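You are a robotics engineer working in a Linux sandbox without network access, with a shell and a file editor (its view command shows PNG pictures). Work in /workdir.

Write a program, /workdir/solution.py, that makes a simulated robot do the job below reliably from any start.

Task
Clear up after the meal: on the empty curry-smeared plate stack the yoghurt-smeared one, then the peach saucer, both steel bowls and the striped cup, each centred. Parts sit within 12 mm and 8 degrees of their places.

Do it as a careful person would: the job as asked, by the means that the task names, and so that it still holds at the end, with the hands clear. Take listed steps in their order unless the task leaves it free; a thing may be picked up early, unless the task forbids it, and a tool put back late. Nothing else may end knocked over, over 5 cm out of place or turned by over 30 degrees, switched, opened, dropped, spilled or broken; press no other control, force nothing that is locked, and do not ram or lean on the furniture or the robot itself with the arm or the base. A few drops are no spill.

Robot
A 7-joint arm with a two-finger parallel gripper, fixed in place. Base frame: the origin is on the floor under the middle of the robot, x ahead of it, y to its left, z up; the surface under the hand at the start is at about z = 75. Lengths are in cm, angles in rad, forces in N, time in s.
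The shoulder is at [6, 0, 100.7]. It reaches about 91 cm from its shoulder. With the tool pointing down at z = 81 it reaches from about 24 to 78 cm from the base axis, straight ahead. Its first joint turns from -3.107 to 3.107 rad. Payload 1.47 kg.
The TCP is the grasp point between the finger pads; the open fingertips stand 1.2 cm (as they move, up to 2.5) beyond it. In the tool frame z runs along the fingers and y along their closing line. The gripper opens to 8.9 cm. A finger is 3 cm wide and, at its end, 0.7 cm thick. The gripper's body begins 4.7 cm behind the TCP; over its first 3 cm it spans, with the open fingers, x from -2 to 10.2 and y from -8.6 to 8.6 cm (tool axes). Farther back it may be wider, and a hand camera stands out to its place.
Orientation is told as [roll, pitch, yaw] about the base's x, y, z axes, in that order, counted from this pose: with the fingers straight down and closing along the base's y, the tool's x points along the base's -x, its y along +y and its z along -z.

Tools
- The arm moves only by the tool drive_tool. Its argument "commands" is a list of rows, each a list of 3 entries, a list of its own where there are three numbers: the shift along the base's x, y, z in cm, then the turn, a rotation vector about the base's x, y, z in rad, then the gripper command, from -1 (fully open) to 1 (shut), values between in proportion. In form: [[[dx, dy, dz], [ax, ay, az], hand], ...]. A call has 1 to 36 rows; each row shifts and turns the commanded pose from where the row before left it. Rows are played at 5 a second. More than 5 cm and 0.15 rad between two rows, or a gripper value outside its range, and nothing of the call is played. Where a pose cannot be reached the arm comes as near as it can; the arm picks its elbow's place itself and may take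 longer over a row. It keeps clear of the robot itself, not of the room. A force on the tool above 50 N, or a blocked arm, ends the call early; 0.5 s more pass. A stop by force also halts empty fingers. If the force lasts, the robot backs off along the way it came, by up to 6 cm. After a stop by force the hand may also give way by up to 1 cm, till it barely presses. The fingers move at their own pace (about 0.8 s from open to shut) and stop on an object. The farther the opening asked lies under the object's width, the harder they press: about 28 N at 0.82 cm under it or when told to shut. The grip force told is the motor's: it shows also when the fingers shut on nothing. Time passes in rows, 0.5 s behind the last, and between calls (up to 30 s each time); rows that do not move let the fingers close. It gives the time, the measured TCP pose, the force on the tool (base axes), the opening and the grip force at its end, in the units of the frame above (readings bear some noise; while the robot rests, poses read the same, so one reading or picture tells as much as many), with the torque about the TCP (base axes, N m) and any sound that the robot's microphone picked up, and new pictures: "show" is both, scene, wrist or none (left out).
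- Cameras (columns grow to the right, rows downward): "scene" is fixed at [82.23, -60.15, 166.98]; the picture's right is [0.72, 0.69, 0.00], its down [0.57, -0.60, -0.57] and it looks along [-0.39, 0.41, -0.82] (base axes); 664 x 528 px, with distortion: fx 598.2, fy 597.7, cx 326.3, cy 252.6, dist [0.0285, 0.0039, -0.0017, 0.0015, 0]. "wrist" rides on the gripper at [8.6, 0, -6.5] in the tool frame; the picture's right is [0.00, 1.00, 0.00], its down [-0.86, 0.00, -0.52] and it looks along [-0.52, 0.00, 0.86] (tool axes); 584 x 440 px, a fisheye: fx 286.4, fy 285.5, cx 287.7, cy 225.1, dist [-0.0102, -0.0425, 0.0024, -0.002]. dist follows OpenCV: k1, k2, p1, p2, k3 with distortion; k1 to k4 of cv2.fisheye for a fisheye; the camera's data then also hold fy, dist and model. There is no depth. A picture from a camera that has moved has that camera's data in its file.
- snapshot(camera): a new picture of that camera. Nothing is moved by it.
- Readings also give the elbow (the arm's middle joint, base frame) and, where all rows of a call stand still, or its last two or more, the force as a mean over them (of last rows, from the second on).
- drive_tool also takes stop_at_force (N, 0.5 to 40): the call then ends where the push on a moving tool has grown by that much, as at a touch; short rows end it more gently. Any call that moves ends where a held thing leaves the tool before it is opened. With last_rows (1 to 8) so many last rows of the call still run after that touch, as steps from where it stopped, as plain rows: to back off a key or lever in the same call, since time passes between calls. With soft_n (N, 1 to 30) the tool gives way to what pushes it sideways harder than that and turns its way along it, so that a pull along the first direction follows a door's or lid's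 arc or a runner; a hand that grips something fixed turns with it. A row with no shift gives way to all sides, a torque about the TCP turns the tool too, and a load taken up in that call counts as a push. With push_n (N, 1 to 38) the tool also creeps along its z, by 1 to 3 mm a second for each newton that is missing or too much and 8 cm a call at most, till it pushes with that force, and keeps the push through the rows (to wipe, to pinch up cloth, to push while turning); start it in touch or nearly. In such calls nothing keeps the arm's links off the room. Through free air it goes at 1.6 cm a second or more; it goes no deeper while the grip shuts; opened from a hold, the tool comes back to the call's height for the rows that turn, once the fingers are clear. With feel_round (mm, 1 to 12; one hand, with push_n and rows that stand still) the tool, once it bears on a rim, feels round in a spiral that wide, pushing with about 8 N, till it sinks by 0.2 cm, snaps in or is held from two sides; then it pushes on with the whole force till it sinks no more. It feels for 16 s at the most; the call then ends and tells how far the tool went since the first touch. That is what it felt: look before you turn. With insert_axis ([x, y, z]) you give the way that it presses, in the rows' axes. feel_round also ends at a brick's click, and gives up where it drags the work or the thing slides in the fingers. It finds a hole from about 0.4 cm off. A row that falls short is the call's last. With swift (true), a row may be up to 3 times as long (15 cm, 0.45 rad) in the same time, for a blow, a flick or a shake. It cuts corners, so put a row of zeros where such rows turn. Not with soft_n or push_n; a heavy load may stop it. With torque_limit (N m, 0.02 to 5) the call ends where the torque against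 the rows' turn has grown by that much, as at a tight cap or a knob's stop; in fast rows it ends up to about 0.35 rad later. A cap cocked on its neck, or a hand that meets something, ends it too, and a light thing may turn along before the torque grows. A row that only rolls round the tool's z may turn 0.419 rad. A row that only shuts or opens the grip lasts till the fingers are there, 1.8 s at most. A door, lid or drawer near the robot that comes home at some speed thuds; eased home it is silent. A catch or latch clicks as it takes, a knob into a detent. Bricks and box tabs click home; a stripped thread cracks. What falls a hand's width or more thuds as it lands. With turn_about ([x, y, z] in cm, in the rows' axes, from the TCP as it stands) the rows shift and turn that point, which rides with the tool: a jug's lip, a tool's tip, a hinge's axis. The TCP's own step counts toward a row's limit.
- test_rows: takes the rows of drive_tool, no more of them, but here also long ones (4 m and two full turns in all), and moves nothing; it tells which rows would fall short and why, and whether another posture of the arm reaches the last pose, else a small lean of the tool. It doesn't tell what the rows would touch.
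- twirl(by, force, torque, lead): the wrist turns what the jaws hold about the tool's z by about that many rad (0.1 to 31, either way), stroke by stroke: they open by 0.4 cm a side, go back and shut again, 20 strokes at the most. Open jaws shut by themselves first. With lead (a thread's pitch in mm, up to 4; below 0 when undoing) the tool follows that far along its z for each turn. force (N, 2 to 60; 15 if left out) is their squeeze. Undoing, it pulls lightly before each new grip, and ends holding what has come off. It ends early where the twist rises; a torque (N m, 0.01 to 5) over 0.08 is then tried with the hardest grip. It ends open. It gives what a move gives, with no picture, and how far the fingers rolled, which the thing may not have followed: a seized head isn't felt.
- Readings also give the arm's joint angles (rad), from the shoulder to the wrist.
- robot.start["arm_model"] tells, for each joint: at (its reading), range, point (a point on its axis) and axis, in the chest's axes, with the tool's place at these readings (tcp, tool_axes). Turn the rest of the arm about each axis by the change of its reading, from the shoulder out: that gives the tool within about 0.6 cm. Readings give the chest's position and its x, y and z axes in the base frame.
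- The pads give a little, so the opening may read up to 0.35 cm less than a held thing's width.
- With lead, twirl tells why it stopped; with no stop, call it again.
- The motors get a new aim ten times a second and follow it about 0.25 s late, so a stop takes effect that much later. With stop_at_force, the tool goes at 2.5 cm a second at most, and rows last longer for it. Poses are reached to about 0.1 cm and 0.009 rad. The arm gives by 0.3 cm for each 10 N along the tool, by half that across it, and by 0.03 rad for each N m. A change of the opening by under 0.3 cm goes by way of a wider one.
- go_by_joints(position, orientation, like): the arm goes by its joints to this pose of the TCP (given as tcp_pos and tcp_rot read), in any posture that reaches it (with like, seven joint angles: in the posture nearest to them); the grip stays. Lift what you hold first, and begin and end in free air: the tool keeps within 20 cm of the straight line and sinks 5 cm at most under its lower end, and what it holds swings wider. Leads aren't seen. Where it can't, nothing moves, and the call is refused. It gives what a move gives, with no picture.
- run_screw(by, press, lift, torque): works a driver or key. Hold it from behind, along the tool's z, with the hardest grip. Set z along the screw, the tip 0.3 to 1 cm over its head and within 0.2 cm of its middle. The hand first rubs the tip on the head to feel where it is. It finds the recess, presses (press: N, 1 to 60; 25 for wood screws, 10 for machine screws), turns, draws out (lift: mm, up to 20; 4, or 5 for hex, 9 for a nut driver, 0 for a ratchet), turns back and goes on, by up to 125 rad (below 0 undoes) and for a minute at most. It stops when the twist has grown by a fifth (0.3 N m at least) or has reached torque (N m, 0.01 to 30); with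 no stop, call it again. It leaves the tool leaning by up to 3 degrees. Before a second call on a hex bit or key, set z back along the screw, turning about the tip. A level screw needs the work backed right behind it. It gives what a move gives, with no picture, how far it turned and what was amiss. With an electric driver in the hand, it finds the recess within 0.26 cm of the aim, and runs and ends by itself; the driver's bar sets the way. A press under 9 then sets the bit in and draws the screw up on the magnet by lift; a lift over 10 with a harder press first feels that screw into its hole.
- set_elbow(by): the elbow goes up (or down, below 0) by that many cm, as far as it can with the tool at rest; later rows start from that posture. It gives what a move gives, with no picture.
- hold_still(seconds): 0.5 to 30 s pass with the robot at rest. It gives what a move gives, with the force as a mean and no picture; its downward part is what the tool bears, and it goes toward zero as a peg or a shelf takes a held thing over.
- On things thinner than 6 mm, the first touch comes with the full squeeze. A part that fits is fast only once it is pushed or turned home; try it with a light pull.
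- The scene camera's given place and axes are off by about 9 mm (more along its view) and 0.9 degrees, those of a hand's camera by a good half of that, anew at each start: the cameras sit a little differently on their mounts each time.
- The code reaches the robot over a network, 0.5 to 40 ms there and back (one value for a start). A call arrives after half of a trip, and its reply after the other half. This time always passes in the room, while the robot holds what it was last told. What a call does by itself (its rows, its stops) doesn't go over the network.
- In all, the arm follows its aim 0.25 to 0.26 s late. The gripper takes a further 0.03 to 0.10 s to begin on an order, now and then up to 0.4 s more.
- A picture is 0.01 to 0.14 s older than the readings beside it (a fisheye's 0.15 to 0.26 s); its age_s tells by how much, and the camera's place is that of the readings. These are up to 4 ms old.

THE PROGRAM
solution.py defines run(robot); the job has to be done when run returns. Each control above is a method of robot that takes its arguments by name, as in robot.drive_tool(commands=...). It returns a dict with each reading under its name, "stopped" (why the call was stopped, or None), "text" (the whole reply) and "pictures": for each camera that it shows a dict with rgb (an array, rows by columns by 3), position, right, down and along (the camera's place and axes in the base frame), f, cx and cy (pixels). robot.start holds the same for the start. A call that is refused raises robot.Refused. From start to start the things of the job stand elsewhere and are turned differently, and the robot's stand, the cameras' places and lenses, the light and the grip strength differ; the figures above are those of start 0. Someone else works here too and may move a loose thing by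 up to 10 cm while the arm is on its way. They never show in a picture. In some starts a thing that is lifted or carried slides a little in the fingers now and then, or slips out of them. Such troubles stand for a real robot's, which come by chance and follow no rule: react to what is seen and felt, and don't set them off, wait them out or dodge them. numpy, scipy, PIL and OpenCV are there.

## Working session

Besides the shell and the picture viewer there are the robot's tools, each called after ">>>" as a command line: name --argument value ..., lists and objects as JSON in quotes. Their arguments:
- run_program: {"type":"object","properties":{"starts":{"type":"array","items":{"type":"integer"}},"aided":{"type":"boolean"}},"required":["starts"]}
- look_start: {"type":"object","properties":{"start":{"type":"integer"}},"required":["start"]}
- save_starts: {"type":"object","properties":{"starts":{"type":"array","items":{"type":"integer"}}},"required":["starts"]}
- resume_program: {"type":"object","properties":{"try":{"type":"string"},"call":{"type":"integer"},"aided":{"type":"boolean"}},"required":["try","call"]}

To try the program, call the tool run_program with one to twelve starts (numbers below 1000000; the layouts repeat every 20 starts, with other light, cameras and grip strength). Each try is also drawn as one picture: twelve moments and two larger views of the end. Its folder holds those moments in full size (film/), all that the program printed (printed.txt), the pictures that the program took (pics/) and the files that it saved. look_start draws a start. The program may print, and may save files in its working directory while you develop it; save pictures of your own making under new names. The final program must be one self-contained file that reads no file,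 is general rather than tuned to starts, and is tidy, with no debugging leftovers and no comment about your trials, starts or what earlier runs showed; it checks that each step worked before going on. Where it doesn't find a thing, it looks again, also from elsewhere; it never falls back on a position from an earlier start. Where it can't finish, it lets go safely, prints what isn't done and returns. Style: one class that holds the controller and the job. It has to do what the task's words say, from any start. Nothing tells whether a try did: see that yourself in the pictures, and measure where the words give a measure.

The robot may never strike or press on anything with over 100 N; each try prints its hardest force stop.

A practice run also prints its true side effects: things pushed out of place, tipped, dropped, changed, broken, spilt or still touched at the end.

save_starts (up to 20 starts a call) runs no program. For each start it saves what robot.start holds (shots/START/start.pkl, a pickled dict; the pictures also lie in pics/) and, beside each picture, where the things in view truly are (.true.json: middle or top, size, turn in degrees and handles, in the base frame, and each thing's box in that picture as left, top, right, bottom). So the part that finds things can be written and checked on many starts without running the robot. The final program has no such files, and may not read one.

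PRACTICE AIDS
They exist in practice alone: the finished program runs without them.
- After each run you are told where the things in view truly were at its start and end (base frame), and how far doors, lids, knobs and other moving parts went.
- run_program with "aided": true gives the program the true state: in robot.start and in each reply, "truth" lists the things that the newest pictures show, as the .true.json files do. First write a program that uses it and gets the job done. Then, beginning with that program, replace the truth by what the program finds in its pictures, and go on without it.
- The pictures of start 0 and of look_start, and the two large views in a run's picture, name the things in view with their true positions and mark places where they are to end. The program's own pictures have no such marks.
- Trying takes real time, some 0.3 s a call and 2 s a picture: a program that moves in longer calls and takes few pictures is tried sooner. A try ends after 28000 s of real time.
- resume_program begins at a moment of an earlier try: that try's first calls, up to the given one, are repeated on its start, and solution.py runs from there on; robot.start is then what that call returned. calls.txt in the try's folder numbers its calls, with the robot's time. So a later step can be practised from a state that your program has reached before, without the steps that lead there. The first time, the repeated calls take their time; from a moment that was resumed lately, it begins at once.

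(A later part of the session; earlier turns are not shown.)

```bash
cd /workdir && cat src/b_see.py && cat src/d_find.py
```

```text
# ---------------------------------------------------------------- pictures

def make_view(picture):
    """A hand-camera picture as tones, with NaN where it shows the hand or nothing."""
    rgb = cv2.GaussianBlur(picture["rgb"].astype(np.float32), (0, 0), 0.7)
    height, width = rgb.shape[:2]
    row, column = np.mgrid[:height, :width]
    value = rgb.max(2)
    hand = ((value < 0.27 * np.percentile(value, 85)) & (row > 0.55 * height)).astype(np.uint8)
    hand = cv2.dilate(cv2.morphologyEx(hand, cv2.MORPH_OPEN, np.ones((7, 7))), np.ones((9, 9)))
    rim = np.hypot(column - picture["cx"], row - picture["cy"]) > 0.48 * width
    colour = np.log(rgb + 12) @ TONES
    colour[(hand > 0) | rim | (row > 0.91 * height)] = np.nan
    given = np.array(picture["position"]), np.array([picture[k] for k in ("right", "down", "along")])
    return Record(colour=colour, given=given, eye=given[0], axes=given[1], dist=picture["dist"],
                  focal=np.array([picture["f"], picture["fy"]]),
                  middle=np.array([picture["cx"], picture["cy"]]))


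def mounted(given, mount):
    """Place and axes of a camera that sits off its given pose by mount (shift, turn)."""
    return given[0] + mount[:3] @ given[1], turn(mount[3:]).T @ given[1]


def project(view, points):
    """Pixels of points in the fisheye picture."""
    local = (points - view.eye) @ view.axes.T
    side = np.hypot(local[..., 0], local[..., 1]) + 1e-9
    angle = np.arctan2(side, local[..., 2])
    bent = angle * np.polyval([*view.dist[::-1], 1], np.minimum(angle, 1.25) ** 2)
    return local[..., :2] * (bent / side)[..., None] * view.focal + view.middle


def colours_at(view, pixels):
    where = pixels.reshape(-1, pixels.shape[-2], 2).astype(np.float32)
    found = cv2.remap(view.colour, where, None, cv2.INTER_LINEAR, borderValue=(np.nan,) * 3)
    return found.reshape(*pixels.shape[:-1], 3)


def level_grid(centre, reach, pitch):
    steps = np.arange(-reach, reach, pitch)
    x, y = np.meshgrid(steps, steps)
    return centre + np.stack([x, y, 0 * x], -1)


def circle(centre, normal, radius, count=120):
    return centre + radius * heading(np.arange(count) * 2 * np.pi / count) @ upright_to(normal).T


def hidden(eye, points, things):
    """Which points lie behind one of the things."""
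    rays, result = points - eye, np.zeros(points.shape[:-1], bool)
    for thing in things:
        kind = thing.kind
        for share in np.linspace(0, 1, 2 + int(kind.height / 3)):
            middle = thing.centre - share * kind.height * thing.normal - eye
            far = (middle @ thing.normal) / (rays @ thing.normal + 1e-9)
            off = np.linalg.norm(far[..., None] * rays - middle, axis=-1)
            result |= (far > 0) & (far < 0.99) & (off < kind.radius + share * (kind.foot - kind.radius) + 0.2)
    return result


def freedom(level, rise=0.0, tilt=0.0):
    """The ways in which a rim may lie off a guess: rows of (shift, turn), sized as is likely."""
    rows = np.diag([level, level, rise, tilt, tilt, 0.0])
    return rows[rows.any(1)]


def play_in_hand(place, axes, centre):
    """The ways in which a held rim may have slid or swung between the fingers."""
    swings = axes.T * rad([5, 6, 2])[:, None]
    slides = axes.T * np.array([0.3, 0.15, 0.35])[:, None]
    return np.block([[np.cross(swings, centre - place - 1.5 * axes[:, 2]), swings], [slides, 0 * slides]])


def edge_strength(kind, across, along):
    """How much a change of colour, outward across a line and along it, looks like this kind's rim."""
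    size, stray = (np.linalg.norm(step * ANY_EDGE, axis=-1) for step in (across, along))
    straight = size ** 2 / (size ** 2 + 3 * stray ** 2 + 1e-9)
    if kind.edge is not None:
        size = np.maximum(across @ np.float32(kind.edge), 0)
    return size, np.tanh(size ** 1.5) * straight


def rim_candidates(view, kind, around, reach, count=4):
    """Middles of the best level circles of this kind's size, at the height of around."""
    pitch = 0.3
    grid = level_grid(around, reach + kind.radius, pitch)
    plan = colours_at(view, project(view, grid))
    slope_x, slope_y = (cv2.Sobel(plan, cv2.CV_32F, *order, scale=0.25) for order in ((1, 0), (0, 1)))
    margin = int(kind.line / pitch) + 1
    size = len(grid) - 2 * margin
    votes = np.zeros((size, size), np.float32)
    for x, y, _ in heading(np.arange(40) * 2 * np.pi / 40).tolist():
        left, top = (margin + round(kind.line * part / pitch) for part in (x, y))
        dx, dy = (slope[top:top + size, left:left + size] for slope in (slope_x, slope_y))
        votes += np.nan_to_num(edge_strength(kind, x * dx + y * dy, y * dx - x * dy)[1]) / 40
    votes -= cv2.blur(votes, (9, 9))
    peaks = np.argwhere((votes == cv2.dilate(votes, np.ones((9, 9)))) & (votes > 0.05))
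    peaks = peaks[np.argsort(-votes[tuple(peaks.T)])[:count]]
    return grid[tuple(peaks.T + margin)]


def rim_table(view, kind, centre, normal, ways, others, width):
    """Edges on lines across the rim's picture, and how fast each of the ways moves the rim along them."""
    points = circle(centre, normal, kind.line)
    pixels = project(view, points)
    pitch = np.clip(22 / np.linalg.norm(points - view.eye, axis=1, keepdims=True), 1, 2.2)
    tangent = pitch * unit(np.roll(pixels, -1, 0) - np.roll(pixels, 1, 0))
    outward = tangent[:, ::-1] * [1, -1]
    outward *= np.sign(((pixels - pixels.mean(0)) * outward).sum())
    lines = pixels[:, None] + np.arange(-width - 2, width + 3)[:, None] * outward[:, None]
    behind, profile, ahead = (colours_at(view, lines + k * tangent[:, None]) for k in (-2, 0, 2))
    profile = (behind + profile + ahead) / 3
    size, strength = edge_strength(kind, 1.5 * (profile[:, 2:] - profile[:, :-2]),
                                   0.75 * (ahead - behind)[:, 1:-1])
    crest = (size[:, 1:-1] >= size[:, 2:]) & (size[:, 1:-1] > size[:, :-2])
    seen = np.isfinite(size[:, width + 1]) & ~hidden(view.eye, points, others)
    moves = ways[:, None, :3] + np.cross(ways[:, None, 3:], points - centre)
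    rates = ((project(view, points + 0.01 * moves) - pixels) * outward / pitch ** 2).sum(-1) / 0.01
    return np.where(crest, np.nan_to_num(strength[:, 1:-1]), 0)[seen], rates[:, seen]


def fit_rim(views, kind, centre, normal, ways, others=()):
    """Fit a rim to its edge in the views, by a random search that narrows down.

    Gives the rim with its score (0 to 1) and the share of it that others and the hand left in sight.
    """
    def tables(width):
        parts = [rim_table(view, kind, centre, normal, ways, others, width) for view in views]
        return np.vstack([part[0] for part in parts]), np.hstack([part[1] for part in parts])

    random, total = np.random.default_rng(0), np.zeros(len(ways))
    for spread in (1.0, 0.2):
        strength, rates = tables(40)
        if len(strength) < 15:
            break
        mean, cover = 0 * total, np.eye(len(total)) * spread ** 2
        for _ in range(7):
            tries = random.multivariate_normal(mean, cover, 40 * len(total) ** 2)
            blur = np.clip(0.25 * np.sqrt((rates * (cover @ rates)).sum(0).mean()), 0.9, 3.0)
            table = gaussian_filter1d(strength, blur, axis=1, mode="constant") * 2.5 * blur
            at = np.clip(np.rint(tries @ rates).astype(int) + 40, 0, 80)
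            gain = table[np.arange(len(table)), at].sum(1) - ((tries + total) ** 2).sum(1)
            best = tries[np.argsort(-gain)[:6 * len(total)]]
            mean, cover = best[:2 * len(total)].mean(0), 2 * np.cov(best.T) + 1e-6 * np.eye(len(total))
        total += mean
        move = mean @ ways
        centre, normal = centre + move[:3], turn(move[3:]) @ normal
    strength = tables(1)[0]
    return Record(centre=centre, normal=normal, score=strength.max(1).sum() / max(len(strength), 15),
                  seen=len(strength) / 120 / len(views))


def inner_tone(views, kind, rim, shares, others=()):
    """The median tone on rings inside a rim; NaN if they aren't in sight."""
    points = np.array([circle(rim.centre, rim.normal, share * kind.line, 24) for share in shares])
    tones = np.vstack([colours_at(view, project(view, points))[~hidden(view.eye, points, others)]
                       for view in views])
    tones = tones[np.isfinite(tones[:, 0])]
    return np.median(tones, 0) if len(tones) else np.full(3, np.nan)


def likeness(tone, expected):
    """How well a tone fits the expected one, 0 to 1."""
    room = np.array([0.5, 0.04, 0.04]) + 0.25 * np.hypot(*expected[1:]) * np.array([0, 1, 1])
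    return float(np.nan_to_num(np.exp(-0.5 * (((tone - expected) / room) ** 4).sum())))


def smear(view, plate, others):
    """How much creamier a patch on the plate's floor is than the rest of it; NaN if unseen."""
    points = level_grid(plate.centre - (PLATE.height - 0.45) * UP, 4.5, 0.15)
    tones = cv2.blur(colours_at(view, project(view, points)), (5, 5))
    floor = np.linalg.norm(points - points.mean((0, 1)), axis=-1) < 4.3
    seen = floor & np.isfinite(tones[..., 0]) & ~hidden(view.eye, points, others)
    if seen.sum() < 0.9 * floor.sum():
        return np.nan
    tones = tones[seen] - np.median(tones[seen], 0)
    return np.percentile(np.minimum(tones[:, 2], tones[:, 0] / 2), 97)


def handle_evidence(view, thing, others, angles):
    """For each direction, how much of the handle would lie on a stripe of its width in the picture."""
    reach, radius, bottom, top = np.array(thing.kind.handle).T
    along = np.linspace(0, len(reach) - 1, 16)
    reach, height = (np.interp(along, np.arange(len(part)), part) for part in (reach, (bottom + top) / 2))
    points = thing.centre + reach[:, None] * heading(angles)[:, None] + height[:, None] * UP
    aside = (1.3 * radius[0] + 0.25) * heading(angles + np.pi / 2)[:, None]
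    left, on, right = (colours_at(view, project(view, points + k * aside)) * ANY_EDGE for k in (-1, 0, 1))
    stripe = np.linalg.norm(on - (left + right) / 2, axis=-1) - np.linalg.norm(left - right, axis=-1) / 2
    unseen = hidden(view.eye, points, [thing, *others]) | np.isnan(stripe)
    return np.where(unseen, 0, np.tanh(np.maximum(stripe, 0)) - 0.1).mean(1)

    # ------------------------------------------------------------ finding things

    def look(self):
        view = make_view(self.robot.snapshot(camera="wrist")["pictures"]["wrist"])
        view.eye, view.axes = mounted(view.given, self.mount)
        return view

    def look_at(self, target, count=1, distance=24.0, slant=rad(20)):
        """Pictures of a place from count different sides."""
        views = []
        for _ in range(count):
            self.travel(*self.viewpoint(target, distance, slant, [view.eye for view in views]))
            views.append(self.look())
        return views

    def others(self, *these):
        return [thing for thing in self.things if not any(thing is this for this in these)]

    def measure(self, views, kind, centre, normal, ways, others=()):
        """A fitted rim, with its quality (0 to 1) by edge and colour."""
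        rim = fit_rim(views, kind, centre, normal, ways, others)
        tone = inner_tone(views, kind, rim, (0.7, 0.8, 0.9), others) - self.white
        rim.quality = rim.score * likeness(tone, np.array(kind.tone)) * min(1.0, rim.seen / 0.3)
        return rim

    def sightings(self, views, kind, around, reach, others=()):
        """Groups of rims of a kind that the views show in one place each, the surest first."""
        groups = []
        for view in views:
            middle = view.eye * [1, 1, 0] + (TABLE + kind.height) * UP if around is None else around
            span = min(reach, 1.1 * (view.eye[2] - middle[2]) + apart(view.eye, middle))
            for centre in rim_candidates(view, kind, middle, span):
                rim = self.measure([view], kind, centre, UP, freedom(0.4, 0.6), others)
                rim.view, rim.weight = view, rim.quality ** 2 * rim.seen
                if rim.quality > 0.3:
                    near = [group for group in groups if apart(group[0].centre, rim.centre) < 2.5]
                    if not near:
                        groups.append([rim])
                    elif near[0][-1].view is not view:
                        near[0].append(rim)
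        return sorted(groups, key=lambda group: -sum(rim.weight for rim in group))

    def note_landmark(self, thing, view, rim):
        """Keep a clear sighting of a dish that stands on the table, to tell the camera's mount."""
        if hasattr(thing.kind, "gap") and rim.quality > 0.45 and rim.seen > 0.7:
            if not thing.landmark:
                self.landmarks.append((TABLE + thing.kind.height, thing.landmark))
            thing.landmark.append((view.given, view.axes @ (rim.centre - view.eye)))

    def calibrate(self, views):
        """Find the camera's mount at which all sightings of each landmark agree."""
        def misfit(mount):
            errors = [mount / [0.6, 0.6, 0.9, 0.008, 0.008, 0.008]]
            for height, sightings in self.landmarks:
                poses = [mounted(given, mount) for given, _ in sightings]
                rays = np.array([local @ axes for (_, local), (_, axes) in zip(sightings, poses)])
                seen = np.array([eye for eye, _ in poses]) + rays - height * UP
                size = np.linalg.norm(rays, axis=1)[:, None, None]
                weight = np.eye(3) - 0.7 * rays[:, :, None] * rays[:, None] / size ** 2
                weight /= 0.03 + 0.003 * size
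                target = (weight @ seen[:, :, None]).ravel()
                design = weight[:, :, :2].reshape(-1, 2)
                errors.append(target - design @ np.linalg.lstsq(design, target, rcond=None)[0])
            return np.concatenate(errors)

        self.mount = least_squares(misfit, self.mount, loss="soft_l1", x_scale="jac").x
        for view in views:
            view.eye, view.axes = mounted(view.given, self.mount)

    def sweep(self, middle, radius, span):
        """Pictures from high over the table, on an arc round the robot."""
        side = -1 if self.joints()[6] > 0 else 1
        bearings = middle + side * (np.arange(-span, span + 0.01, 0.4) - 0.1)
        if abs(bearings[0] - self.joints()[0]) > abs(bearings[-1] - self.joints()[0]):
            bearings = bearings[::-1]
        views = []
        for bearing in bearings:
            eye = self.shoulder * [1, 1, 0] + radius * heading(bearing) + (TABLE + 50) * UP
            try:
                self.travel(*camera_pose(eye, eye - UP, bearing + side * np.pi / 2))
            except RuntimeError:
                continue
            views.append(self.look())
        return views

    def take_stock(self, views):
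        """List what the views show on the table; gives the names of the kinds that are missing."""
        tones = np.vstack([view.colour[::4, ::4].reshape(-1, 3) for view in views])
        low, high = np.nanpercentile(tones[:, 0], [70, 95])
        self.white = np.median(tones[(tones[:, 0] > low) & (tones[:, 0] < high)], 0)
        self.things, self.landmarks, missing = [], [], []
        for kind, count in WANTED + [(BREAD_BOWL, 1)]:
            for group in self.sightings(views, kind, None, 55):
                weights = [rim.weight for rim in group]
                centre = np.average([rim.centre for rim in group], 0, weights)
                thing = self.new_thing(kind, centre)
                if sum(weights) < 0.25 or any(apart(centre, other.centre) < max(kind.radius, other.kind.radius)
                                              for other in self.things):
                    continue
                floor = inner_tone([rim.view for rim in group], kind, thing, (0.15, 0.3, 0.45))
                if kind is PLATE and not np.hypot(*(floor - self.white)[1:]) < 0.12:
                    self.things.append(self.new_thing(FULL_PLATE, centre))
                elif count:
                    count -= 1
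                    self.things.append(thing)
                    for rim in group:
                        self.note_landmark(thing, rim.view, rim)
            if count and kind is not BREAD_BOWL:
                missing.append(kind.name)
        self.calibrate(views)
        return missing

    @staticmethod
    def new_thing(kind, centre):
        return Record(name=kind.name, kind=kind, centre=np.r_[centre[:2], TABLE + kind.height],
                      normal=UP, handle=None, in_hand=None, landmark=[])

    def refine_stock(self, views):
        """Place all that stands on the table more exactly, with the jugs' handles."""
        for thing in self.things:
            if thing.kind.line:
                rim = self.measure(views, thing.kind, thing.centre, UP, freedom(0.5), self.others(thing))
                thing.centre = rim.centre
        for thing in self.things:
            if thing.kind in (TEAL_JUG, PINK_JUG):
                self.find_handle(thing, views)

    def find_handle(self, thing, views):
        """The direction of a handle; it stays unknown unless one stands out from all others."""
        angles = np.arange(120) * rad(3)
        evidence = sum(handle_evidence(view, thing, self.others(thing), angles) for view in views)
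        evidence = gaussian_filter1d(evidence, 0.7, mode="wrap")
        best = evidence.argmax()
        rival = evidence[np.cos(angles - angles[best]) < 0.9].max()
        thing.handle = angles[best] if evidence[best] > max(1.3 * rival, 0.1) else None
        thing.debug = evidence[best], rival, angles[best]

    def find_holder(self, views):
        """Mark where the bright pink toothpick holder lies."""
        middle = np.mean([thing.centre for thing in self.things], 0) * [1, 1, 0] + (TABLE + 1.5) * UP
        points = level_grid(middle, 60, 0.5)
        votes = np.zeros(points.shape[:2])
        for view in views:
            tones = colours_at(view, project(view, points)) - self.white
            pink = (tones[..., 1] > 0.45) & (tones[..., 2] < -0.1)
            votes += np.where(np.isnan(tones[..., 0]), 0, np.where(pink, 1, -0.5))
        left = points[cv2.erode((votes > 0.7).astype(np.uint8), np.ones((3, 3))) > 0]
        while len(left):
            end = left[np.linalg.norm(left - left.mean(0), axis=1).argmax()]
            centre = left[np.linalg.norm(left - end, axis=1) < 1.8].mean(0)
            self.things.append(self.new_thing(PINK_PATCH, centre))
            left = left[np.linalg.norm(left - centre, axis=1) > 1.8]
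```

```bash
cd /workdir && cat src/c_arm.py
```

```text
class Trouble(Exception):
    """A step didn't work; the job may try it again."""


class DishStacker:
    """The arm's controller and the job."""

    def __init__(self, robot):
        self.robot = robot
        self.reading = robot.start
        self.aim = self.pose()
        self.opening = OPEN
        self.mount = np.zeros(6)
        self.things = {}
        self.stacked = []
        self.refused = []
        self.floor = TABLE + 28  # the empty hand stays above this till the tall things are known
        self.random = np.random.default_rng(0)
        model, chest = robot.start["arm_model"], np.array(robot.start["chest position"])
        self.model = Record(
            at=np.array(model["at"]), range=np.array(model["range"]),
            point=np.array(model["point"]) + chest, axis=unit(np.array(model["axis"])),
            tcp=np.array(model["tcp"]) + chest, tool=np.array(model["tool_axes"]).T)
        self.shoulder = self.model.point[0]

    # ------------------------------------------------------------ the arm's model

    def forward(self, joints):
        """TCP, tool axes, and each joint's point and axis, for many postures."""
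        model = self.model
        rot, shift = np.tile(np.eye(3), (len(joints), 1, 1)), np.zeros((len(joints), 3))
        points, axes = [], []
        for point, axis, angle in zip(model.point, model.axis, (joints - model.at).T):
            points.append(rot @ point + shift)
            axes.append(rot @ axis)
            rot = rot @ turn(angle[:, None] * axis)
            shift = points[-1] - rot @ point
        return rot @ model.tcp + shift, rot @ model.tool, np.stack(points, 1), np.stack(axes, 1)

    def postures(self, places, axes):
        """Elbow-up joint angles for many tool poses, and which of them are within reach."""
        wrist = places - 25 * axes[:, :, 2] - self.shoulder
        joints = np.tile([0, 0.2, 0, 1.8, 0, 1.3, 0], (len(places), 1))
        joints[:, 0] = np.arctan2(wrist[:, 1], wrist[:, 0])
        free = [0, 1, 3, 4, 5]
        for _ in range(14):
            tcp, tool, points, shafts = self.forward(joints)
            error = np.hstack([(places - tcp) / 30, np.cross(tool[:, :, 2], axes[:, :, 2])])
            swing = np.cross(shafts[:, free], tool[:, None, :, 2])
            jacobian = np.concatenate([np.cross(shafts[:, free], (tcp[:, None] - points[:, free])) / 30,
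                                       np.cross(tool[:, None, :, 2], swing)], 2)
            normal = jacobian @ jacobian.transpose(0, 2, 1) + 1e-3 * np.eye(5)
            step = np.linalg.solve(normal, jacobian @ error[:, :, None])[:, :, 0]
            joints[:, free] += step * np.minimum(1, 0.6 / (abs(step).max(1, keepdims=True) + 1e-9))
            joints[:, 3] = np.clip(joints[:, 3], 0.3, 3.15)
        tcp, tool, _, _ = self.forward(joints)
        joints[:, 6] = np.arctan2((axes[:, :, 0] * tool[:, :, 1]).sum(1),
                                  (axes[:, :, 0] * tool[:, :, 0]).sum(1))
        good = np.linalg.norm(places - tcp, axis=1) < 0.1
        good &= np.linalg.norm(tool[:, :, 2] - axes[:, :, 2], axis=1) < 0.01
        return joints, good & (self.joint_room(joints) > 0.04)

    def joint_room(self, joints):
        low, high = self.model.range.T
        room = np.minimum(joints - low, high - joints)
        room[:, 3] = np.minimum(room[:, 3], joints[:, 3] - 0.35)
        room[:, 5] = np.minimum(room[:, 5], joints[:, 5] - 0.15)
        return np.column_stack([room] + [abs(joints - posture).max(1) - 0.1
                                         for posture in self.refused]).min(1)

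    def clearance(self, joints, posts, gap, floor):
        """Least distance of the arm from the posts, the table and the robot's own column and mast."""
        tcp, tool, points, shafts = self.forward(joints)
        hand = hand_spheres(gap)
        back = np.array([0, 8, 16, 24, 32.0])
        forearm = points[:, 4, None] - shafts[:, 4, None] * back[:, None]
        upper = points[:, 1, None] + shafts[:, 2, None] * np.array([[14.0], [24.0]])
        centres = np.hstack([tcp[:, None] + hand[:, :3] @ tool.transpose(0, 2, 1), forearm,
                             points[:, 3, None], upper])
        radii = np.r_[hand[:, 3], 7.5, 7.5, 6.0, 6.0, 7.5, 8.5, 6.5, 6.5]
        column = np.array([[*self.shoulder[:2], 6.5, 0, self.shoulder[2] + 7]])
        least = gaps_to(column, centres[:, :len(hand) + 1], radii[:len(hand) + 1]).min((1, 2))
        least = np.minimum(least, (centres[:, :, 2] - radii)[:, :-2].min(1) - floor)
        return np.minimum(least, gaps_to(np.vstack([posts, MAST]), centres, radii).min((1, 2)))

    def posts(self, without=()):
        """What stands on the table, as upright cylinders (x, y, radius, bottom, top)."""
        rows = []
        for thing in self.things.values():
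            if any(thing is other for other in without):
                continue
            x, y, z = thing.centre
            rise = thing.kind.radius * np.sin(tilt_of(thing.normal))
            rows.append((x, y, thing.kind.radius, TABLE, z + rise))
            for reach, radius, bottom, top in getattr(thing.kind, "parts", ()):
                angle = thing.handle if thing.handle is not None else np.arange(0, 6.2, 0.4)
                for way in np.atleast_2d(heading(angle)):
                    rows.append((x + reach * way[0], y + reach * way[1], radius, z + bottom, z + top))
        return np.array(rows, float).reshape(-1, 5)

    # ------------------------------------------------------------ moving

    def pose(self):
        axes = Rotation.from_euler("xyz", self.reading["tcp_rot"]).as_matrix() @ TOOL_DOWN
        return np.array(self.reading["tcp_pos"], float), axes

    def joints(self):
        return np.array(self.reading["joint angles"], float)

    def command(self, name, **arguments):
        try:
            self.reading = getattr(self.robot, name)(**arguments)
        except self.robot.Refused as refusal:
            raise Trouble(f"the robot refused a move ({refusal})") from None
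        return self.reading

    def drive(self, steps, pace=2.0, touch=None, rest=0):
        """Go in straight lines through steps of (place, axes, opening).

        With touch (N) the move ends at a contact; tells whether it did.
        """
        rows = []
        for place, axes, opening in steps:
            shift = place - self.aim[0]
            twist = Rotation.from_matrix(axes @ self.aim[1].T).as_rotvec()
            count = 1 + int(max(np.linalg.norm(shift) / pace,
                                np.linalg.norm(twist) / min(0.14, 0.1 * pace)))
            for gap in np.linspace(self.opening, opening, count + 1)[1:]:
                rows.append([(shift / count).tolist(), (twist / count).tolist(), 1 - 2 * gap / OPEN])
            self.aim, self.opening = (place, axes), opening
        rows += [[[0, 0, 0], [0, 0, 0], 1 - 2 * self.opening / OPEN]] * rest
        guard = {"stop_at_force": touch} if touch else {}
        for first in range(0, len(rows), 36):
            reply = self.command("drive_tool", commands=rows[first:first + 36], **guard)
            short = any(key.startswith("out of reach") for key in reply)
            if reply["stopped"] or short:
                self.aim = self.pose()
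                if touch and "as much as was asked" in (reply["stopped"] or ""):
                    return True
                raise Trouble(reply["stopped"] or "a pose was out of reach")
        return False

    def shift(self, by, **how):
        return self.drive([(self.aim[0] + by, self.aim[1], self.opening)], **how)

    def set_opening(self, gap):
        self.opening = gap
        self.drive([], rest=4)

    def hop(self, joints, place=None, axes=None):
        """One short move by the joints, to a posture and the pose that goes with it."""
        if place is None:
            place, axes = (part[0] for part in self.forward(joints[None])[:2])
        angles = Rotation.from_matrix(axes @ TOOL_DOWN).as_euler("xyz")
        try:
            reply = self.command("go_by_joints", position=place.tolist(),
                                 orientation=angles.tolist(), like=joints.tolist())
        except Trouble:
            self.refused.append(joints)
            raise
        self.aim = self.pose() if reply["stopped"] else (place, axes)
        if reply["stopped"]:
            raise Trouble(reply["stopped"])

    def travel(self, place, axes):
        """Take the empty hand to a pose, round and over all that stands on the table."""
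        goal, good = self.postures(place[None], axes[None])
        if not good[0]:
            raise Trouble("a pose is out of reach")
        ends = np.vstack([self.joints(), goal])
        posts = self.posts()
        nodes = np.vstack([ends, self.stopovers(ends, place, axes)])
        room = self.clearance(nodes, posts, self.opening, self.floor)
        if room[1] < 0:
            raise Trouble("there is no room for the arm at a pose")
        weights = np.array([1.5, 1.5, 1, 1, 0.5, 0.5, 0.25])
        cost = np.linalg.norm((nodes[:, None] - nodes) * weights, axis=2) + 0.15
        cost[room < min(3.0, room[:2].min())] = np.inf
        checked = set()
        while True:
            total, before = dijkstra(cost, indices=0, return_predecessors=True)
            if not np.isfinite(total[1]):
                raise Trouble("there is no free way to a pose")
            way = [1]
            while way[0]:
                way.insert(0, before[way[0]])
            legs = set(zip(way, way[1:]))
            if legs <= checked:
                break
            for a, b in legs - checked:
                share = np.linspace(0, 1, 30)
                need = np.minimum(3.5, np.minimum(room[a] + 10 * share, room[b] + 10 * (1 - share)))
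                between = np.linspace(nodes[a], nodes[b], 30)
                if (self.clearance(between, posts, self.opening, self.floor) < need - 0.5).any():
                    cost[a, b] = np.inf
                checked.add((a, b))
        stops = []
        for a, b in zip(way, way[1:]):
            count = 1 + int(abs((nodes[b] - nodes[a]) * weights).max() / 0.9)
            stops.extend(np.linspace(nodes[a], nodes[b], count + 1)[1:])
        for joints in stops[:-1]:
            self.hop(joints)
        self.hop(goal[0], place, axes)

    def stopovers(self, ends, place, axes):
        """Postures over both ends of a journey, and some high over the table between them."""
        here = self.pose()
        places, turns = [], []
        for point, tool in (here, (place, axes)):
            inward = unit((self.shoulder - point) * [1, 1, 0])
            for rise in (5, 10, 16, 23, 30):
                for pull in (0, 8, 16):
                    places.append(point + rise * UP + pull * inward)
                    turns.append(tool)
        near, good = self.postures(np.array(places), np.array(turns))
        high = ends[0] + (ends[1] - ends[0]) * self.random.uniform(-0.1, 1.1, (40, 1))
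        high[:, 1:6] = [-0.2, 0, 1.5, 0, 1.8] + self.random.uniform(-0.3, 0.3, (40, 5)) * [1, 0, 1, 1, 1]
        return np.vstack([near[good], high[self.joint_room(high) > 0.05]])

    def viewpoint(self, target, distance=24.0, slant=rad(20), unlike=()):
        """The best free pose from which the hand camera sees target, not near the eyes in unlike."""
        grid = np.meshgrid(np.arange(0, 6.2, rad(30)), np.arange(0, 6.2, rad(30)),
                           slant + rad([0, 15, 30]), distance + np.array([0, 7, 15.0]))
        bearing, roll, slants, far = (part.ravel() for part in grid)
        eyes = target + far[:, None] * (np.sin(slants)[:, None] * heading(bearing)
                                        + np.cos(slants)[:, None] * UP)
        places, axes = camera_pose(eyes, target + 0.15 * far[:, None] * -heading(roll), roll)
        joints, good = self.postures(places, axes)
        posts = self.posts()
        room = self.clearance(joints, posts, self.opening, self.floor)
        cost = np.linalg.norm((joints - self.joints()) * [1, 1, 0, 1, 0.5, 0.5, 0.25], axis=1)
        cost += 4 * (slants - slant) + 0.12 * (far - distance) + np.maximum(0, 6 - room)
        cost += 3 * np.maximum(0, 0.3 - self.joint_room(joints)) + 2 * np.maximum(0, axes[:, 2, 2] + 0.7)
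        tall = posts[posts[:, 4] > TABLE + 12]
        sight = np.linspace(eyes, target, 12)[:-2]
        cost += 1.5 * np.maximum(0, 5 - gaps_to(tall, sight, 0.0).min((0, 2), initial=99))
        for eye in unlike:
            between = np.arccos(np.clip(unit(eyes - target) @ unit(eye - target), -1, 1))
            cost += 8 * np.maximum(0, rad(40) - between)
        cost[~good | (room < 3)] = np.inf
        best = cost.argmin()
        if not np.isfinite(cost[best]):
            raise Trouble("there is no place to look from")
        return places[best], axes[best]

    # ------------------------------------------------------------ planning a carry

    def carry_map(self, dish, grip, start):
        """A grid of ways to hold the level dish between start and the stack, with their costs.

        The dish keeps low, rising only over what is in its way, and stays among the things seen
        on the table, so that it would land on the table if it slipped.
        """
        kind, goal = dish.kind, self.things["curry plate"].centre
        length = max(apart(start, goal), 1e-3)
        along = heading(np.arctan2(goal[1] - start[1], goal[0] - start[0]))
        count = int(round(length / 2.5))
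        pitch = length / count if count else 2.5
        i, j = np.meshgrid(np.arange(-4, count + 5), np.arange(-9, 10), indexing="ij")
        spots = start + (i * pitch)[..., None] * along + (j * 2.0)[..., None] * np.cross(UP, along)
        posts = self.posts(without=[dish])
        low = posts[posts[:, 4] < TABLE + 10]
        beside = np.hypot(spots[..., 0, None] - low[:, 0], spots[..., 1, None] - low[:, 1]) - low[:, 2]
        lift = (low[:, 4] - TABLE + 1.3 - 0.9 * np.maximum(0, beside - kind.foot - 1.2)).max(-1)
        lift = np.maximum(lift, 2.5)
        spots[..., 2] = TABLE + lift + kind.height
        tall = posts[posts[:, 4] >= TABLE + 10]
        room = gaps_to(tall, spots - 0.5 * UP, kind.radius, 0.5).min(-1, initial=99)
        outside = (spots[..., :2] @ self.table[:, :2].T + self.table[:, 2]).max(-1)
        spot_cost = 1 + 0.3 * (lift - 2.5) ** 2 + 0.15 * np.maximum(0, outside - 1) ** 2

        angles = np.arange(24) * rad(15)
        places = (spots[:, :, None] + spin(angles) @ grip[0]).reshape(-1, 3)
        axes = np.tile(spin(angles) @ grip[1], (i.size, 1, 1))
        joints, good = self.postures(places, axes)
        gap = 1.0 if kind.tip else OPEN
        room = np.minimum(np.repeat(room, 24), self.clearance(joints, posts, gap, TABLE - 5))
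        cost = np.repeat(spot_cost, 24) + self.crowding(room, joints)
        cost[~good] = np.inf
        index = np.arange(cost.size).reshape(*i.shape, 24)
        return Record(places=places, axes=axes, joints=joints, cost=cost, index=index, angles=angles,
                      starts=index[4, 9], goals=index[4 + count, 9], pitch=pitch)

    def crowding(self, room, joints):
        """What it costs to come near things or near the joints' limits."""
        return (0.8 * np.maximum(0, 3 - room) ** 2 + 300 * np.maximum(0, 0.3 - room)
                + 30 * np.maximum(0, 0.35 - self.joint_room(joints)))

    @staticmethod
    def cheapest_way(grid, start_costs, goal_costs):
        """The cost and the nodes of the best way through a carry map."""
        size = grid.cost.size
        tails, heads, weights = [np.full(24, size)], [grid.starts], [start_costs + 1e-6]
        for di, dj, dk in np.ndindex(3, 3, 3):
            di, dj, dk = di - 1, dj - 1, dk - 1
            tail = grid.index[1:-1, 1:-1].ravel()
            head = np.roll(grid.index, (-di, -dj, -dk), (0, 1, 2))[1:-1, 1:-1].ravel()
            length = np.linalg.norm([di * grid.pitch, dj * 2.0, dk * 2.0])
            weight = length * (grid.cost[tail] + grid.cost[head] + 1e-6) / 2 if length else np.inf
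            smooth = abs(grid.joints[tail] - grid.joints[head]).max(1) < 0.7
            tails.append(tail), heads.append(head), weights.append(np.where(smooth, weight, np.inf))
        tails, heads, weights = (np.concatenate(part) for part in (tails, heads, weights))
        keep = np.isfinite(weights)
        graph = coo_matrix((weights[keep], (tails[keep], heads[keep])), shape=(size + 1, size + 1))
        total, before = dijkstra(graph.tocsr(), indices=size, return_predecessors=True)
        total = total[grid.goals] + goal_costs
        way = [grid.goals[total.argmin()]]
        while np.isfinite(total.min()) and before[way[0]] != size:
            way.insert(0, before[way[0]])
        return total.min(), way

    def sweep_costs(self, poses, posts):
        """For each heading, the cost of the worst of some (places, axes, opening) poses."""
        worst = 0.0
        for places, axes, gap in poses:
            joints, good = self.postures(places, axes)
            cost = self.crowding(self.clearance(joints, posts, gap, TABLE - 5), joints)
            worst = np.maximum(worst, np.where(good, cost, np.inf))
        return 10 * worst

    def set_down_costs(self, dish, grip, angles):
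        """The cost of setting the dish on the stack and letting go, for each heading."""
        places, axes = self.set_down_pose(dish, (spin(angles) @ grip[0], spin(angles) @ grip[1]))
        poses = [(places, axes, dish.kind.gap), (places + 8 * UP, axes, dish.kind.gap)]
        if dish.kind.release:
            out = unit((spin(angles) @ grip[0]) * [1, 1, 0])
            lean = sum(step[2] for step in dish.kind.release)
            poses.append((places + 2.5 * out + 3 * UP, turn(lean * np.cross(UP, out)) @ axes, 3.5))
        return self.sweep_costs(poses, self.posts(without=[dish] + self.stacked))

    def set_down_pose(self, dish, grip):
        """Tool pose at which a dish, held level by grip, stands in the middle of the stack."""
        kind = dish.kind
        seat = self.things["curry plate"].centre * [1, 1, 0] + (TABLE + self.seat_height(dish)) * UP
        if not kind.dip:
            return seat + kind.height * UP + grip[0], grip[1]
        out = unit(grip[0] * [1, 1, 0])
        dip = turn(-kind.dip * np.cross(UP, out))
        arm = grip[0] + kind.height * UP + kind.foot * out
        return seat - kind.foot * out + (dip @ arm[..., None])[..., 0], dip @ grip[1]

    def seat_height(self, dish):
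        """How high over the table the foot of the dish belongs in the stack."""
        below = [thing for thing in self.stacked if thing is not dish]
        return sum(under.kind.floor if under.kind is over.kind else min(under.kind.floor, 0.43)
                   for under, over in zip(below, below[1:] + [dish]))

    def choose_grip(self, dish):
        """The pose from which the dish is best taken, given the way to the stack and the room there."""
        kind, frame = dish.kind, upright_to(dish.normal)
        first = dish.handle if dish.handle is not None else self.random.uniform(0, rad(15))
        posts = self.posts(without=[dish])
        choices = []
        for side in (1, -1) if kind.tip else (1,):
            place, axes = (spin(first) @ part for part in grip_in_dish(kind, side))
            sag = turn(kind.sag * np.cross(UP, heading(first)))
            hanging = (place, sag @ axes)
            grid = self.carry_map(dish, hanging, dish.centre)
            turns = frame @ spin(grid.angles)
            places, tools = dish.centre + turns @ place, turns @ axes
            back = places - 3.5 * tools[:, :, 2]
            costs = self.sweep_costs([(places, tools, kind.gap), (back, tools, kind.gap),
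                                      (back + 7 * UP, tools, kind.gap)], posts)
            if kind.tip is None:
                across = abs(np.cos(grid.angles))
                costs += np.where(across < 0.72, 40 * across ** 2, np.inf)
            total, way = self.cheapest_way(grid, costs, self.set_down_costs(dish, hanging, grid.angles))
            choices.append((total, turns[way[0] % 24] @ place, tools[way[0] % 24]))
        total, offset, axes = min(choices, key=lambda choice: choice[0])
        if not total < 5000:
            raise Trouble(f"there is no room to take the {dish.name}")
        return offset, axes
```

```bash
cd /workdir && cat src/e_job.py && cat src/dev_aided.py && cat dv.py
```

```text
    # ------------------------------------------------------------ handling a dish

    def holding(self, dish):
        low, high = dish.kind.held
        return low < self.reading["finger_gap"] < high and self.reading["finger_force"] > 5

    def pick_up(self, dish):
        """Take the dish and lift it; it is looked at again just before the fingers go in."""
        kind = dish.kind
        for _ in range(4):
            offset, axes = self.choose_grip(dish)
            planned = dish.centre.copy()
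            self.set_opening(kind.gap)
            self.travel(planned + offset - 3.5 * axes[:, 2] + 7 * UP, axes)
            if not self.refresh(dish):
                self.locate(dish)
            elif apart(dish.centre, planned) < 1.2:
                break
        else:
            raise Trouble(f"the {dish.name} doesn't stay in one place")
        place = dish.centre + offset
        if self.drive([(place - 3.5 * axes[:, 2], axes, kind.gap)], pace=0.5, touch=6):
            raise Trouble(f"the hand met something over the {dish.name}")
        self.drive([(place, axes, kind.gap)], pace=0.5, touch=4)
        if np.linalg.norm(self.pose()[0] - place) > 0.9:
            raise Trouble(f"the fingers met something on their way to the {dish.name}")
        place = self.aim[0]
        if kind.tip is None:
            self.set_opening(2 * kind.radius - 0.9)
            self.shift(2.5 * UP, pace=0.8, rest=2)
            sag = np.eye(3)
        else:
            self.set_opening(0.0)
            sag = turn(kind.sag * np.cross(UP, unit(offset * [1, 1, 0])))
            self.drive([(place + 0.8 * UP, axes, 0.0), (place + 2.8 * UP, sag @ axes, 0.0)],
                       pace=0.6, rest=2)
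        if not self.holding(dish):
            raise Trouble(f"the fingers missed the {dish.name}")
        tool = sag @ axes
        dish.in_hand = (-tool.T @ offset, tool.T @ dish.normal)

    def level_grip(self, dish):
        """Look at the dish in the hand; gives the tool's pose, counted from its levelled rim."""
        self.see_in_hand(dish)
        place, axes = self.pose()
        dish.centre, dish.normal = place + axes @ dish.in_hand[0], axes @ dish.in_hand[1]
        level = upright_to(dish.normal).T
        return level @ (place - dish.centre), level @ axes

    def carry(self, dish):
        """Bring the held dish over the stack."""
        grip = self.level_grip(dish)
        grid = self.carry_map(dish, grip, dish.centre)
        total, way = self.cheapest_way(grid, np.where(grid.angles == 0, 0, np.inf),
                                       self.set_down_costs(dish, grip, grid.angles))
        if not np.isfinite(total):
            raise Trouble(f"there is no way to carry the {dish.name}")
        first = way[0]
        self.drive([(grid.places[first], grid.axes[first], self.opening)], pace=1.0)
        at = 0
        while at < len(way) - 1:
            at = self.next_stop(grid, way, at)
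            self.hop(grid.joints[way[at]], grid.places[way[at]], grid.axes[way[at]])
            place, axes = self.pose()
            dish.centre = place + axes @ dish.in_hand[0]
            if not self.holding(dish):
                raise Trouble(f"the {dish.name} slipped out")

    def next_stop(self, grid, way, at):
        """The farthest node of a way that one move by the joints reaches without leaving it."""
        for to in range(min(at + 5, len(way) - 1), at + 1, -1):
            nodes = way[at:to + 1]
            tcp, tool, _, _ = self.forward(np.linspace(grid.joints[way[at]], grid.joints[way[to]], len(nodes)))
            off = tcp - grid.places[nodes]
            tipped = abs(tool[:, 2] - grid.axes[nodes][:, 2]).max()
            if np.hypot(off[:, 0], off[:, 1]).max() < 1.3 and off[:, 2].min() > -0.6 and tipped < 0.04:
                return to
        return at + 1

    def set_down(self, dish):
        """Centre the held dish over the stack, lower it till it touches, and let go."""
        kind = dish.kind
        for _ in range(3):
            place, axes = self.set_down_pose(dish, self.level_grip(dish))
            now = self.pose()
            turned = Rotation.from_matrix(axes @ now[1].T).magnitude()
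            if apart(place, now[0]) < 0.25 and turned < rad(2.5):
                break
            over = np.r_[place[:2], max(now[0][2], place[2] + 2.5)]
            self.aim = now
            self.drive([(over, axes, self.opening)], pace=1.0, rest=2)
        self.aim = self.pose()
        if not self.drive([(place - 0.8 * UP, axes, self.opening)], pace=0.3, touch=2):
            raise Trouble(f"the {dish.name} met nothing where the stack should be")
        self.let_go(dish)

    def let_go(self, dish):
        """Open, and draw the outer finger from under the rim while it turns steep, so it drags nothing."""
        place, axes = self.aim = self.pose()
        dish.centre, dish.normal = place + axes @ dish.in_hand[0], UP.copy()
        centre, dish.in_hand = dish.in_hand[0], None
        if dish.kind.release is None:
            self.set_opening(OPEN)
            self.shift(7 * UP, pace=1.0)
            return
        out = unit(-(axes @ centre) * [1, 1, 0])
        side = np.sign(axes[:, 1] @ (out - UP))

        def outer_tip(gap):
            return np.array([0, side * gap / 2, fingertip_reach(gap)])

        self.opening = self.reading["finger_gap"]
        tip, steps = place + axes @ outer_tip(self.opening), []
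        for outward, rise, lean, gap in dish.kind.release:
            tip = tip + outward * out + rise * UP
            axes = turn(lean * np.cross(UP, out)) @ axes
            steps.append((tip - axes @ outer_tip(gap), axes, gap))
        self.drive(steps[:1], pace=0.3, rest=2)
        self.drive(steps[1:-1], pace=0.5)
        self.drive(steps[-1:])


import pickle, time
np.set_printoptions(precision=2,suppress=True,linewidth=200)
TEAL=Record(name='teal',radius=7.6,height=21.8,parts=[(0,2.5,0,2),(9,1.4,-16,-2),(11.6,1.4,-13.5,-3),(-8.5,2.5,-4,0)])
PINK=Record(name='pink',radius=8.4,height=24,parts=[(0,6.5,0,2.5),(10,1.5,-17,-2),(13,1.5,-15,-4),(-8.5,2,-4,0)])
PIN=Record(name='pin',radius=1.5,height=2.9)
CUP.parts=[(5,1.3,-5,-0.5)]
class Dev(DishStacker):
    def __init__(s,robot):
        super().__init__(robot); s.log=[]; s.out=open('log.txt','w'); s.tag=''; s.truth=robot.start['truth']
    def say(s,*a): print(*a,file=s.out,flush=True)
    def command(s,name,**k):
        t0=s.reading['time_s']
        try: r=super().command(name,**k)
        except Trouble as e: s.say('REFUSED',name,k,e); raise
        x=''
        if name=='go_by_joints': x=f"dq {abs(s.joints()-k['like']).max():.2f} dp {np.linalg.norm(s.pose()[0]-k['position']):.2f}"
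        s.say('   .',name[:5],f"t {r['time_s']} dt {r['time_s']-t0:.1f}",s.pose()[0],r['finger_gap'],r['contact_force'],x,(r['stopped'] or '')[:60],[v for k,v in r.items() if 'reach' in k] or '')
        return r
    def snap(s,tag,cam='wrist'):
        r=s.robot.snapshot(camera=cam); r['pose']=s.pose(); r['gap']=s.reading['finger_gap']; r['belief']={n:(t.centre.copy(),t.normal.copy(),t.in_hand) for n,t in s.things.items()}; s.log.append((tag,r)); s.truth=r['truth']; return r
    def true(s,dish,near=None):
        n=dish.name.rstrip(' 12'); ts=[t for t in s.truth if t['name']==n]
        near=dish.centre if near is None else near
        if not ts: return None
        t=max(ts,key=lambda t:t['centre'][2]-(0 if apart(t['centre'],near)<5 else apart(t['centre'],near)*10))
        c=np.array(t['centre'])+[0,0,dish.kind.height/2]
        if dish.kind is CUP: c=c-1.35*heading(rad(t['yaw']))
        return c,t
    def refresh(s,dish,tag='hover'):
        s.snap(tag+' '+dish.name); r=s.true(dish)
        if r is None: return False
        if apart(r[0],dish.centre)>1: s.say('MOVED',dish.name,dish.centre,r[0])
        dish.centre=r[0]
        if dish.kind is CUP: dish.handle=rad(r[1]['yaw'])
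        return True
    def locate(s,dish):
        s.travel(*s.viewpoint(dish.centre)); s.refresh(dish,'look')
    def see_in_hand(s,dish):
        s.snap('hand '+dish.name); p,R=s.pose(); c0=p+R@dish.in_hand[0]; n0=R@dish.in_hand[1]
        r=s.true(C:=s.things['curry plate'])
        if r and apart(r[0],C.centre)>1: s.say('STACK MOVED',r[0]-C.centre); C.centre=r[0]
        c,t=s.true(dish,c0); out=unit((p-c)*[1,1,0]); n=turn(-rad(t['tilt'])*np.cross(UP,out))@UP
        s.say('HAND',dish.name,'true-pred',c-c0,'tilt',t['tilt'],'pred',round(np.degrees(tilt_of(n0)),1),'gap',s.reading['finger_gap'])
        if apart(c,c0)<4: dish.in_hand=(R.T@(c+(n0-UP)*dish.kind.height/2-p),dish.in_hand[1])
    def let_go(s,dish):
        s.snap('down '+dish.name); c,t=s.true(dish); s.say('DOWN',dish.name,c-s.things['curry plate'].centre,t['tilt']); super().let_go(dish)
    def survey(s):
        s.shift((112-s.aim[0][2])*UP,pace=4)
        p=s.robot.start['pictures']['scene']; a=p['position']+p['along']*(TABLE-p['position'][2])/p['along'][2]-s.shoulder
        az=np.arctan2(a[1],a[0]); s.say('az',az); T={}
        s.set_opening(0.4)
        side=-1 if s.joints()[6]>0 else 1
        azs=az+side*np.arange(-1.25,1.1,.45)
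        if abs(azs[0]-s.joints()[0])>abs(azs[-1]-s.joints()[0]): azs=azs[::-1]
        for a in azs:
            eye=s.shoulder*[1,1,0]+42*heading(a)+125*UP
            s.travel(*camera_pose(eye,eye-UP,a+side*np.pi/2)); s.snap('survey')
            for t in s.truth: T[t['name'],round(t['centre'][0]/15) if t['name'][:5] in('steel',) else t.get('size',[0]*3)[2]>23]=t
        T=list(T.values()); k=0
        def add(n,kind,c,h=None): s.things[n]=Record(name=n,kind=kind,centre=np.array([c[0],c[1],TABLE+kind.height]),normal=UP.copy(),handle=h,in_hand=None)
        for t in T:
            n,c=t['name'],np.array(t['centre']); y=rad(t.get('yaw',0))
            if n.endswith('plate') and n[0] in 'cy' and n[:4]!='chic': add(n,PLATE,c)
            if n=='peach saucer': add(n,SAUCER,c)
            if n=='steel bowl': k+=1; add(n+f' {k}',BOWL,c)
            if n=='striped cup': add(n,CUP,c-1.35*heading(y),y)
            if n=='water jug' and t['size'][2]<23: add('teal',TEAL,c+1.6*heading(y),y+np.pi)
            if n=='water jug' and t['size'][2]>23: add('pink',PINK,c+2.2*heading(y),y+np.pi)
            if n=='holder cap':
                for i in range(3): add(f'pin{i}',PIN,c+(1+2.2*i)*heading(y+np.pi/2))
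        s.table=ConvexHull([t.centre[:2] for t in s.things.values()]).equations; s.floor=TABLE
        mid=(s.things['curry plate'].centre+s.things['yoghurt plate'].centre)/2; eyes=[]
        for k in range(2):
            p,R=s.viewpoint(mid,30,rad(25),eyes); s.travel(p,R); eyes.append(p+R@CAMERA_PLACE); s.snap('plates')
    def job(s):
        s.survey(); s.stacked=[s.things['curry plate']]
        for n in ('yoghurt plate','peach saucer','steel bowl 1','steel bowl 2','striped cup'):
            d=s.things[n]
            for k in range(3):
                try:
                    s.say('==',n); s.locate(d); s.pick_up(d); s.carry(d); s.set_down(d)
                    C=s.things['curry plate']; p,R=s.viewpoint(C.centre,slant=rad(30)); s.travel(p,R); s.refresh(d,'check'); s.travel(*s.viewpoint(C.centre,24,rad(30),[p+R@CAMERA_PLACE])); s.refresh(d,'check'); c,t=s.true(d); r=s.true(C); C.centre=r[0] if r else C.centre
                    s.say('PLACED',n,c-C.centre,'tilt',t['tilt']); s.stacked.append(d); break
                except Trouble as e:
                    s.say('TROUBLE',n,e); s.snap('trouble'); s.say('   ',s.true(d)); s.aim=s.pose(); s.set_opening(max(d.kind.gap,3)); s.shift(6*UP); s.snap('trouble2'); s.refresh(d)
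        s.snap('end'); 
        for d in s.stacked:
            r=s.true(d)
            if r: s.say('END',d.name,r[0]-s.things['curry plate'].centre,r[1]['tilt'])
def run(robot):
    d=Dev(robot); t=time.time()
    try: d.job()
    except Exception:
        import traceback; d.say(traceback.format_exc())
    finally: d.say('real',time.time()-t); pickle.dump(d.log,open('log.pkl','wb'))
import pickle,glob,time,json,sys,warnings
exec(''.join(open(f'src/{n}.py').read() for n in ('a_head','b_see','c_arm','d_find')))
np.set_printoptions(precision=2,suppress=True,linewidth=200)
KIND={'curry plate':PLATE,'yoghurt plate':PLATE,'peach saucer':SAUCER,'steel bowl':BOWL,'striped cup':CUP}
HALF={'plate':1.135,'saucer':.855,'bowl':1.34,'cup':3.51}
def truths(r):
    out=[]
    for t in r['truth']:
        k=KIND.get(t['name']); c=np.array(t.get('centre',[0,0,0]),float); h=None
        if t['name']=='water jug':
            k=TEAL_JUG if t['size'][2]<23 else PINK_JUG; y=rad(t['yaw']); c=c+(0.9 if k is TEAL_JUG else 2.2)*heading(y); c[2]=75+k.height/2; h=y+np.pi
        if k is None: continue
        c[2]+=HALF.get(k.name,k.height/2)
        if k is CUP: h=rad(t['yaw']); c-=1.35*heading(h)
        out.append(Record(name=t['name'],kind=k,centre=c,normal=UP.copy(),tilt=t['tilt'],handle=h))
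    return out
def load(run):
    L=pickle.load(open(run+'/log.pkl','rb')); V=[]
    for tag,r in L:
        v=make_view(r['pictures']['wrist']); v.tag=tag; v.truth=truths(r) if r.get('truth') else []; v.rgb=r['pictures']['wrist']['rgb']; v.r=r; V.append(v)
    return V
RUNS=sorted(glob.glob('runs/009_*'))
def draw(v,fits,col=(0,255,0)):
    if not hasattr(v,'im'):
        v.im=v.rgb[:,:,::-1].copy(); v.im[np.isnan(v.colour[...,0])]//=2; v.im[np.isnan(v.colour[...,0]),0]+=50
        cv2.putText(v.im,v.tag,(3,14),0,.5,(0,255,255),1)
    for k,f in fits:
        for p in project(v,circle(f.centre,f.normal,k.line or k.radius,48)): cv2.circle(v.im,tuple(int(x*16) for x in p),12,col,-1,shift=4)
        if hasattr(f,'score'): cv2.putText(v.im,f'{k.name[:2]}{f.score:.2f}',tuple(int(x) for x in project(v,f.centre)-[22,0]),0,.42,col,1)
    return v.im
def mont(ims,cols):
    ims=list(ims)
    while len(ims)%cols: ims.append(0*ims[0])
    cv2.imwrite('v/s.png',np.vstack([np.hstack(ims[i:i+cols]) for i in range(0,len(ims),cols)]))
def setmount(V,m):
    for v in V: v.eye,v.axes=mounted(v.given,m)
def frame(V):
    S=[v for v in V if v.tag=='survey']
    cu=[t for v in S for t in v.truth if t.name=='curry plate'][0]; yo=[t for v in S for t in v.truth if t.name=='yoghurt plate'][0]
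    ey=unit(cu.centre-yo.centre); ex=np.cross(ey,UP); return yo.centre*[1,1,0]-29.6*ex-19.5*ey,ex,ey
def alltruth(V):
    T=[]
    for v in V:
        if v.tag in('survey','plates'):
            for t in v.truth:
                if all(apart(t.centre,u.centre)>3 for u in T): T.append(t)
    o,ex,ey=frame(V); T.append(Record(name='bread',kind=BREAD_BOWL,centre=o+67*ex-21.5*ey+79.3*UP,normal=UP,tilt=0,handle=None)); return T
def stacker():
    return DishStacker(Record(start=pickle.load(open('shots/0/start.pkl','rb'))))
```

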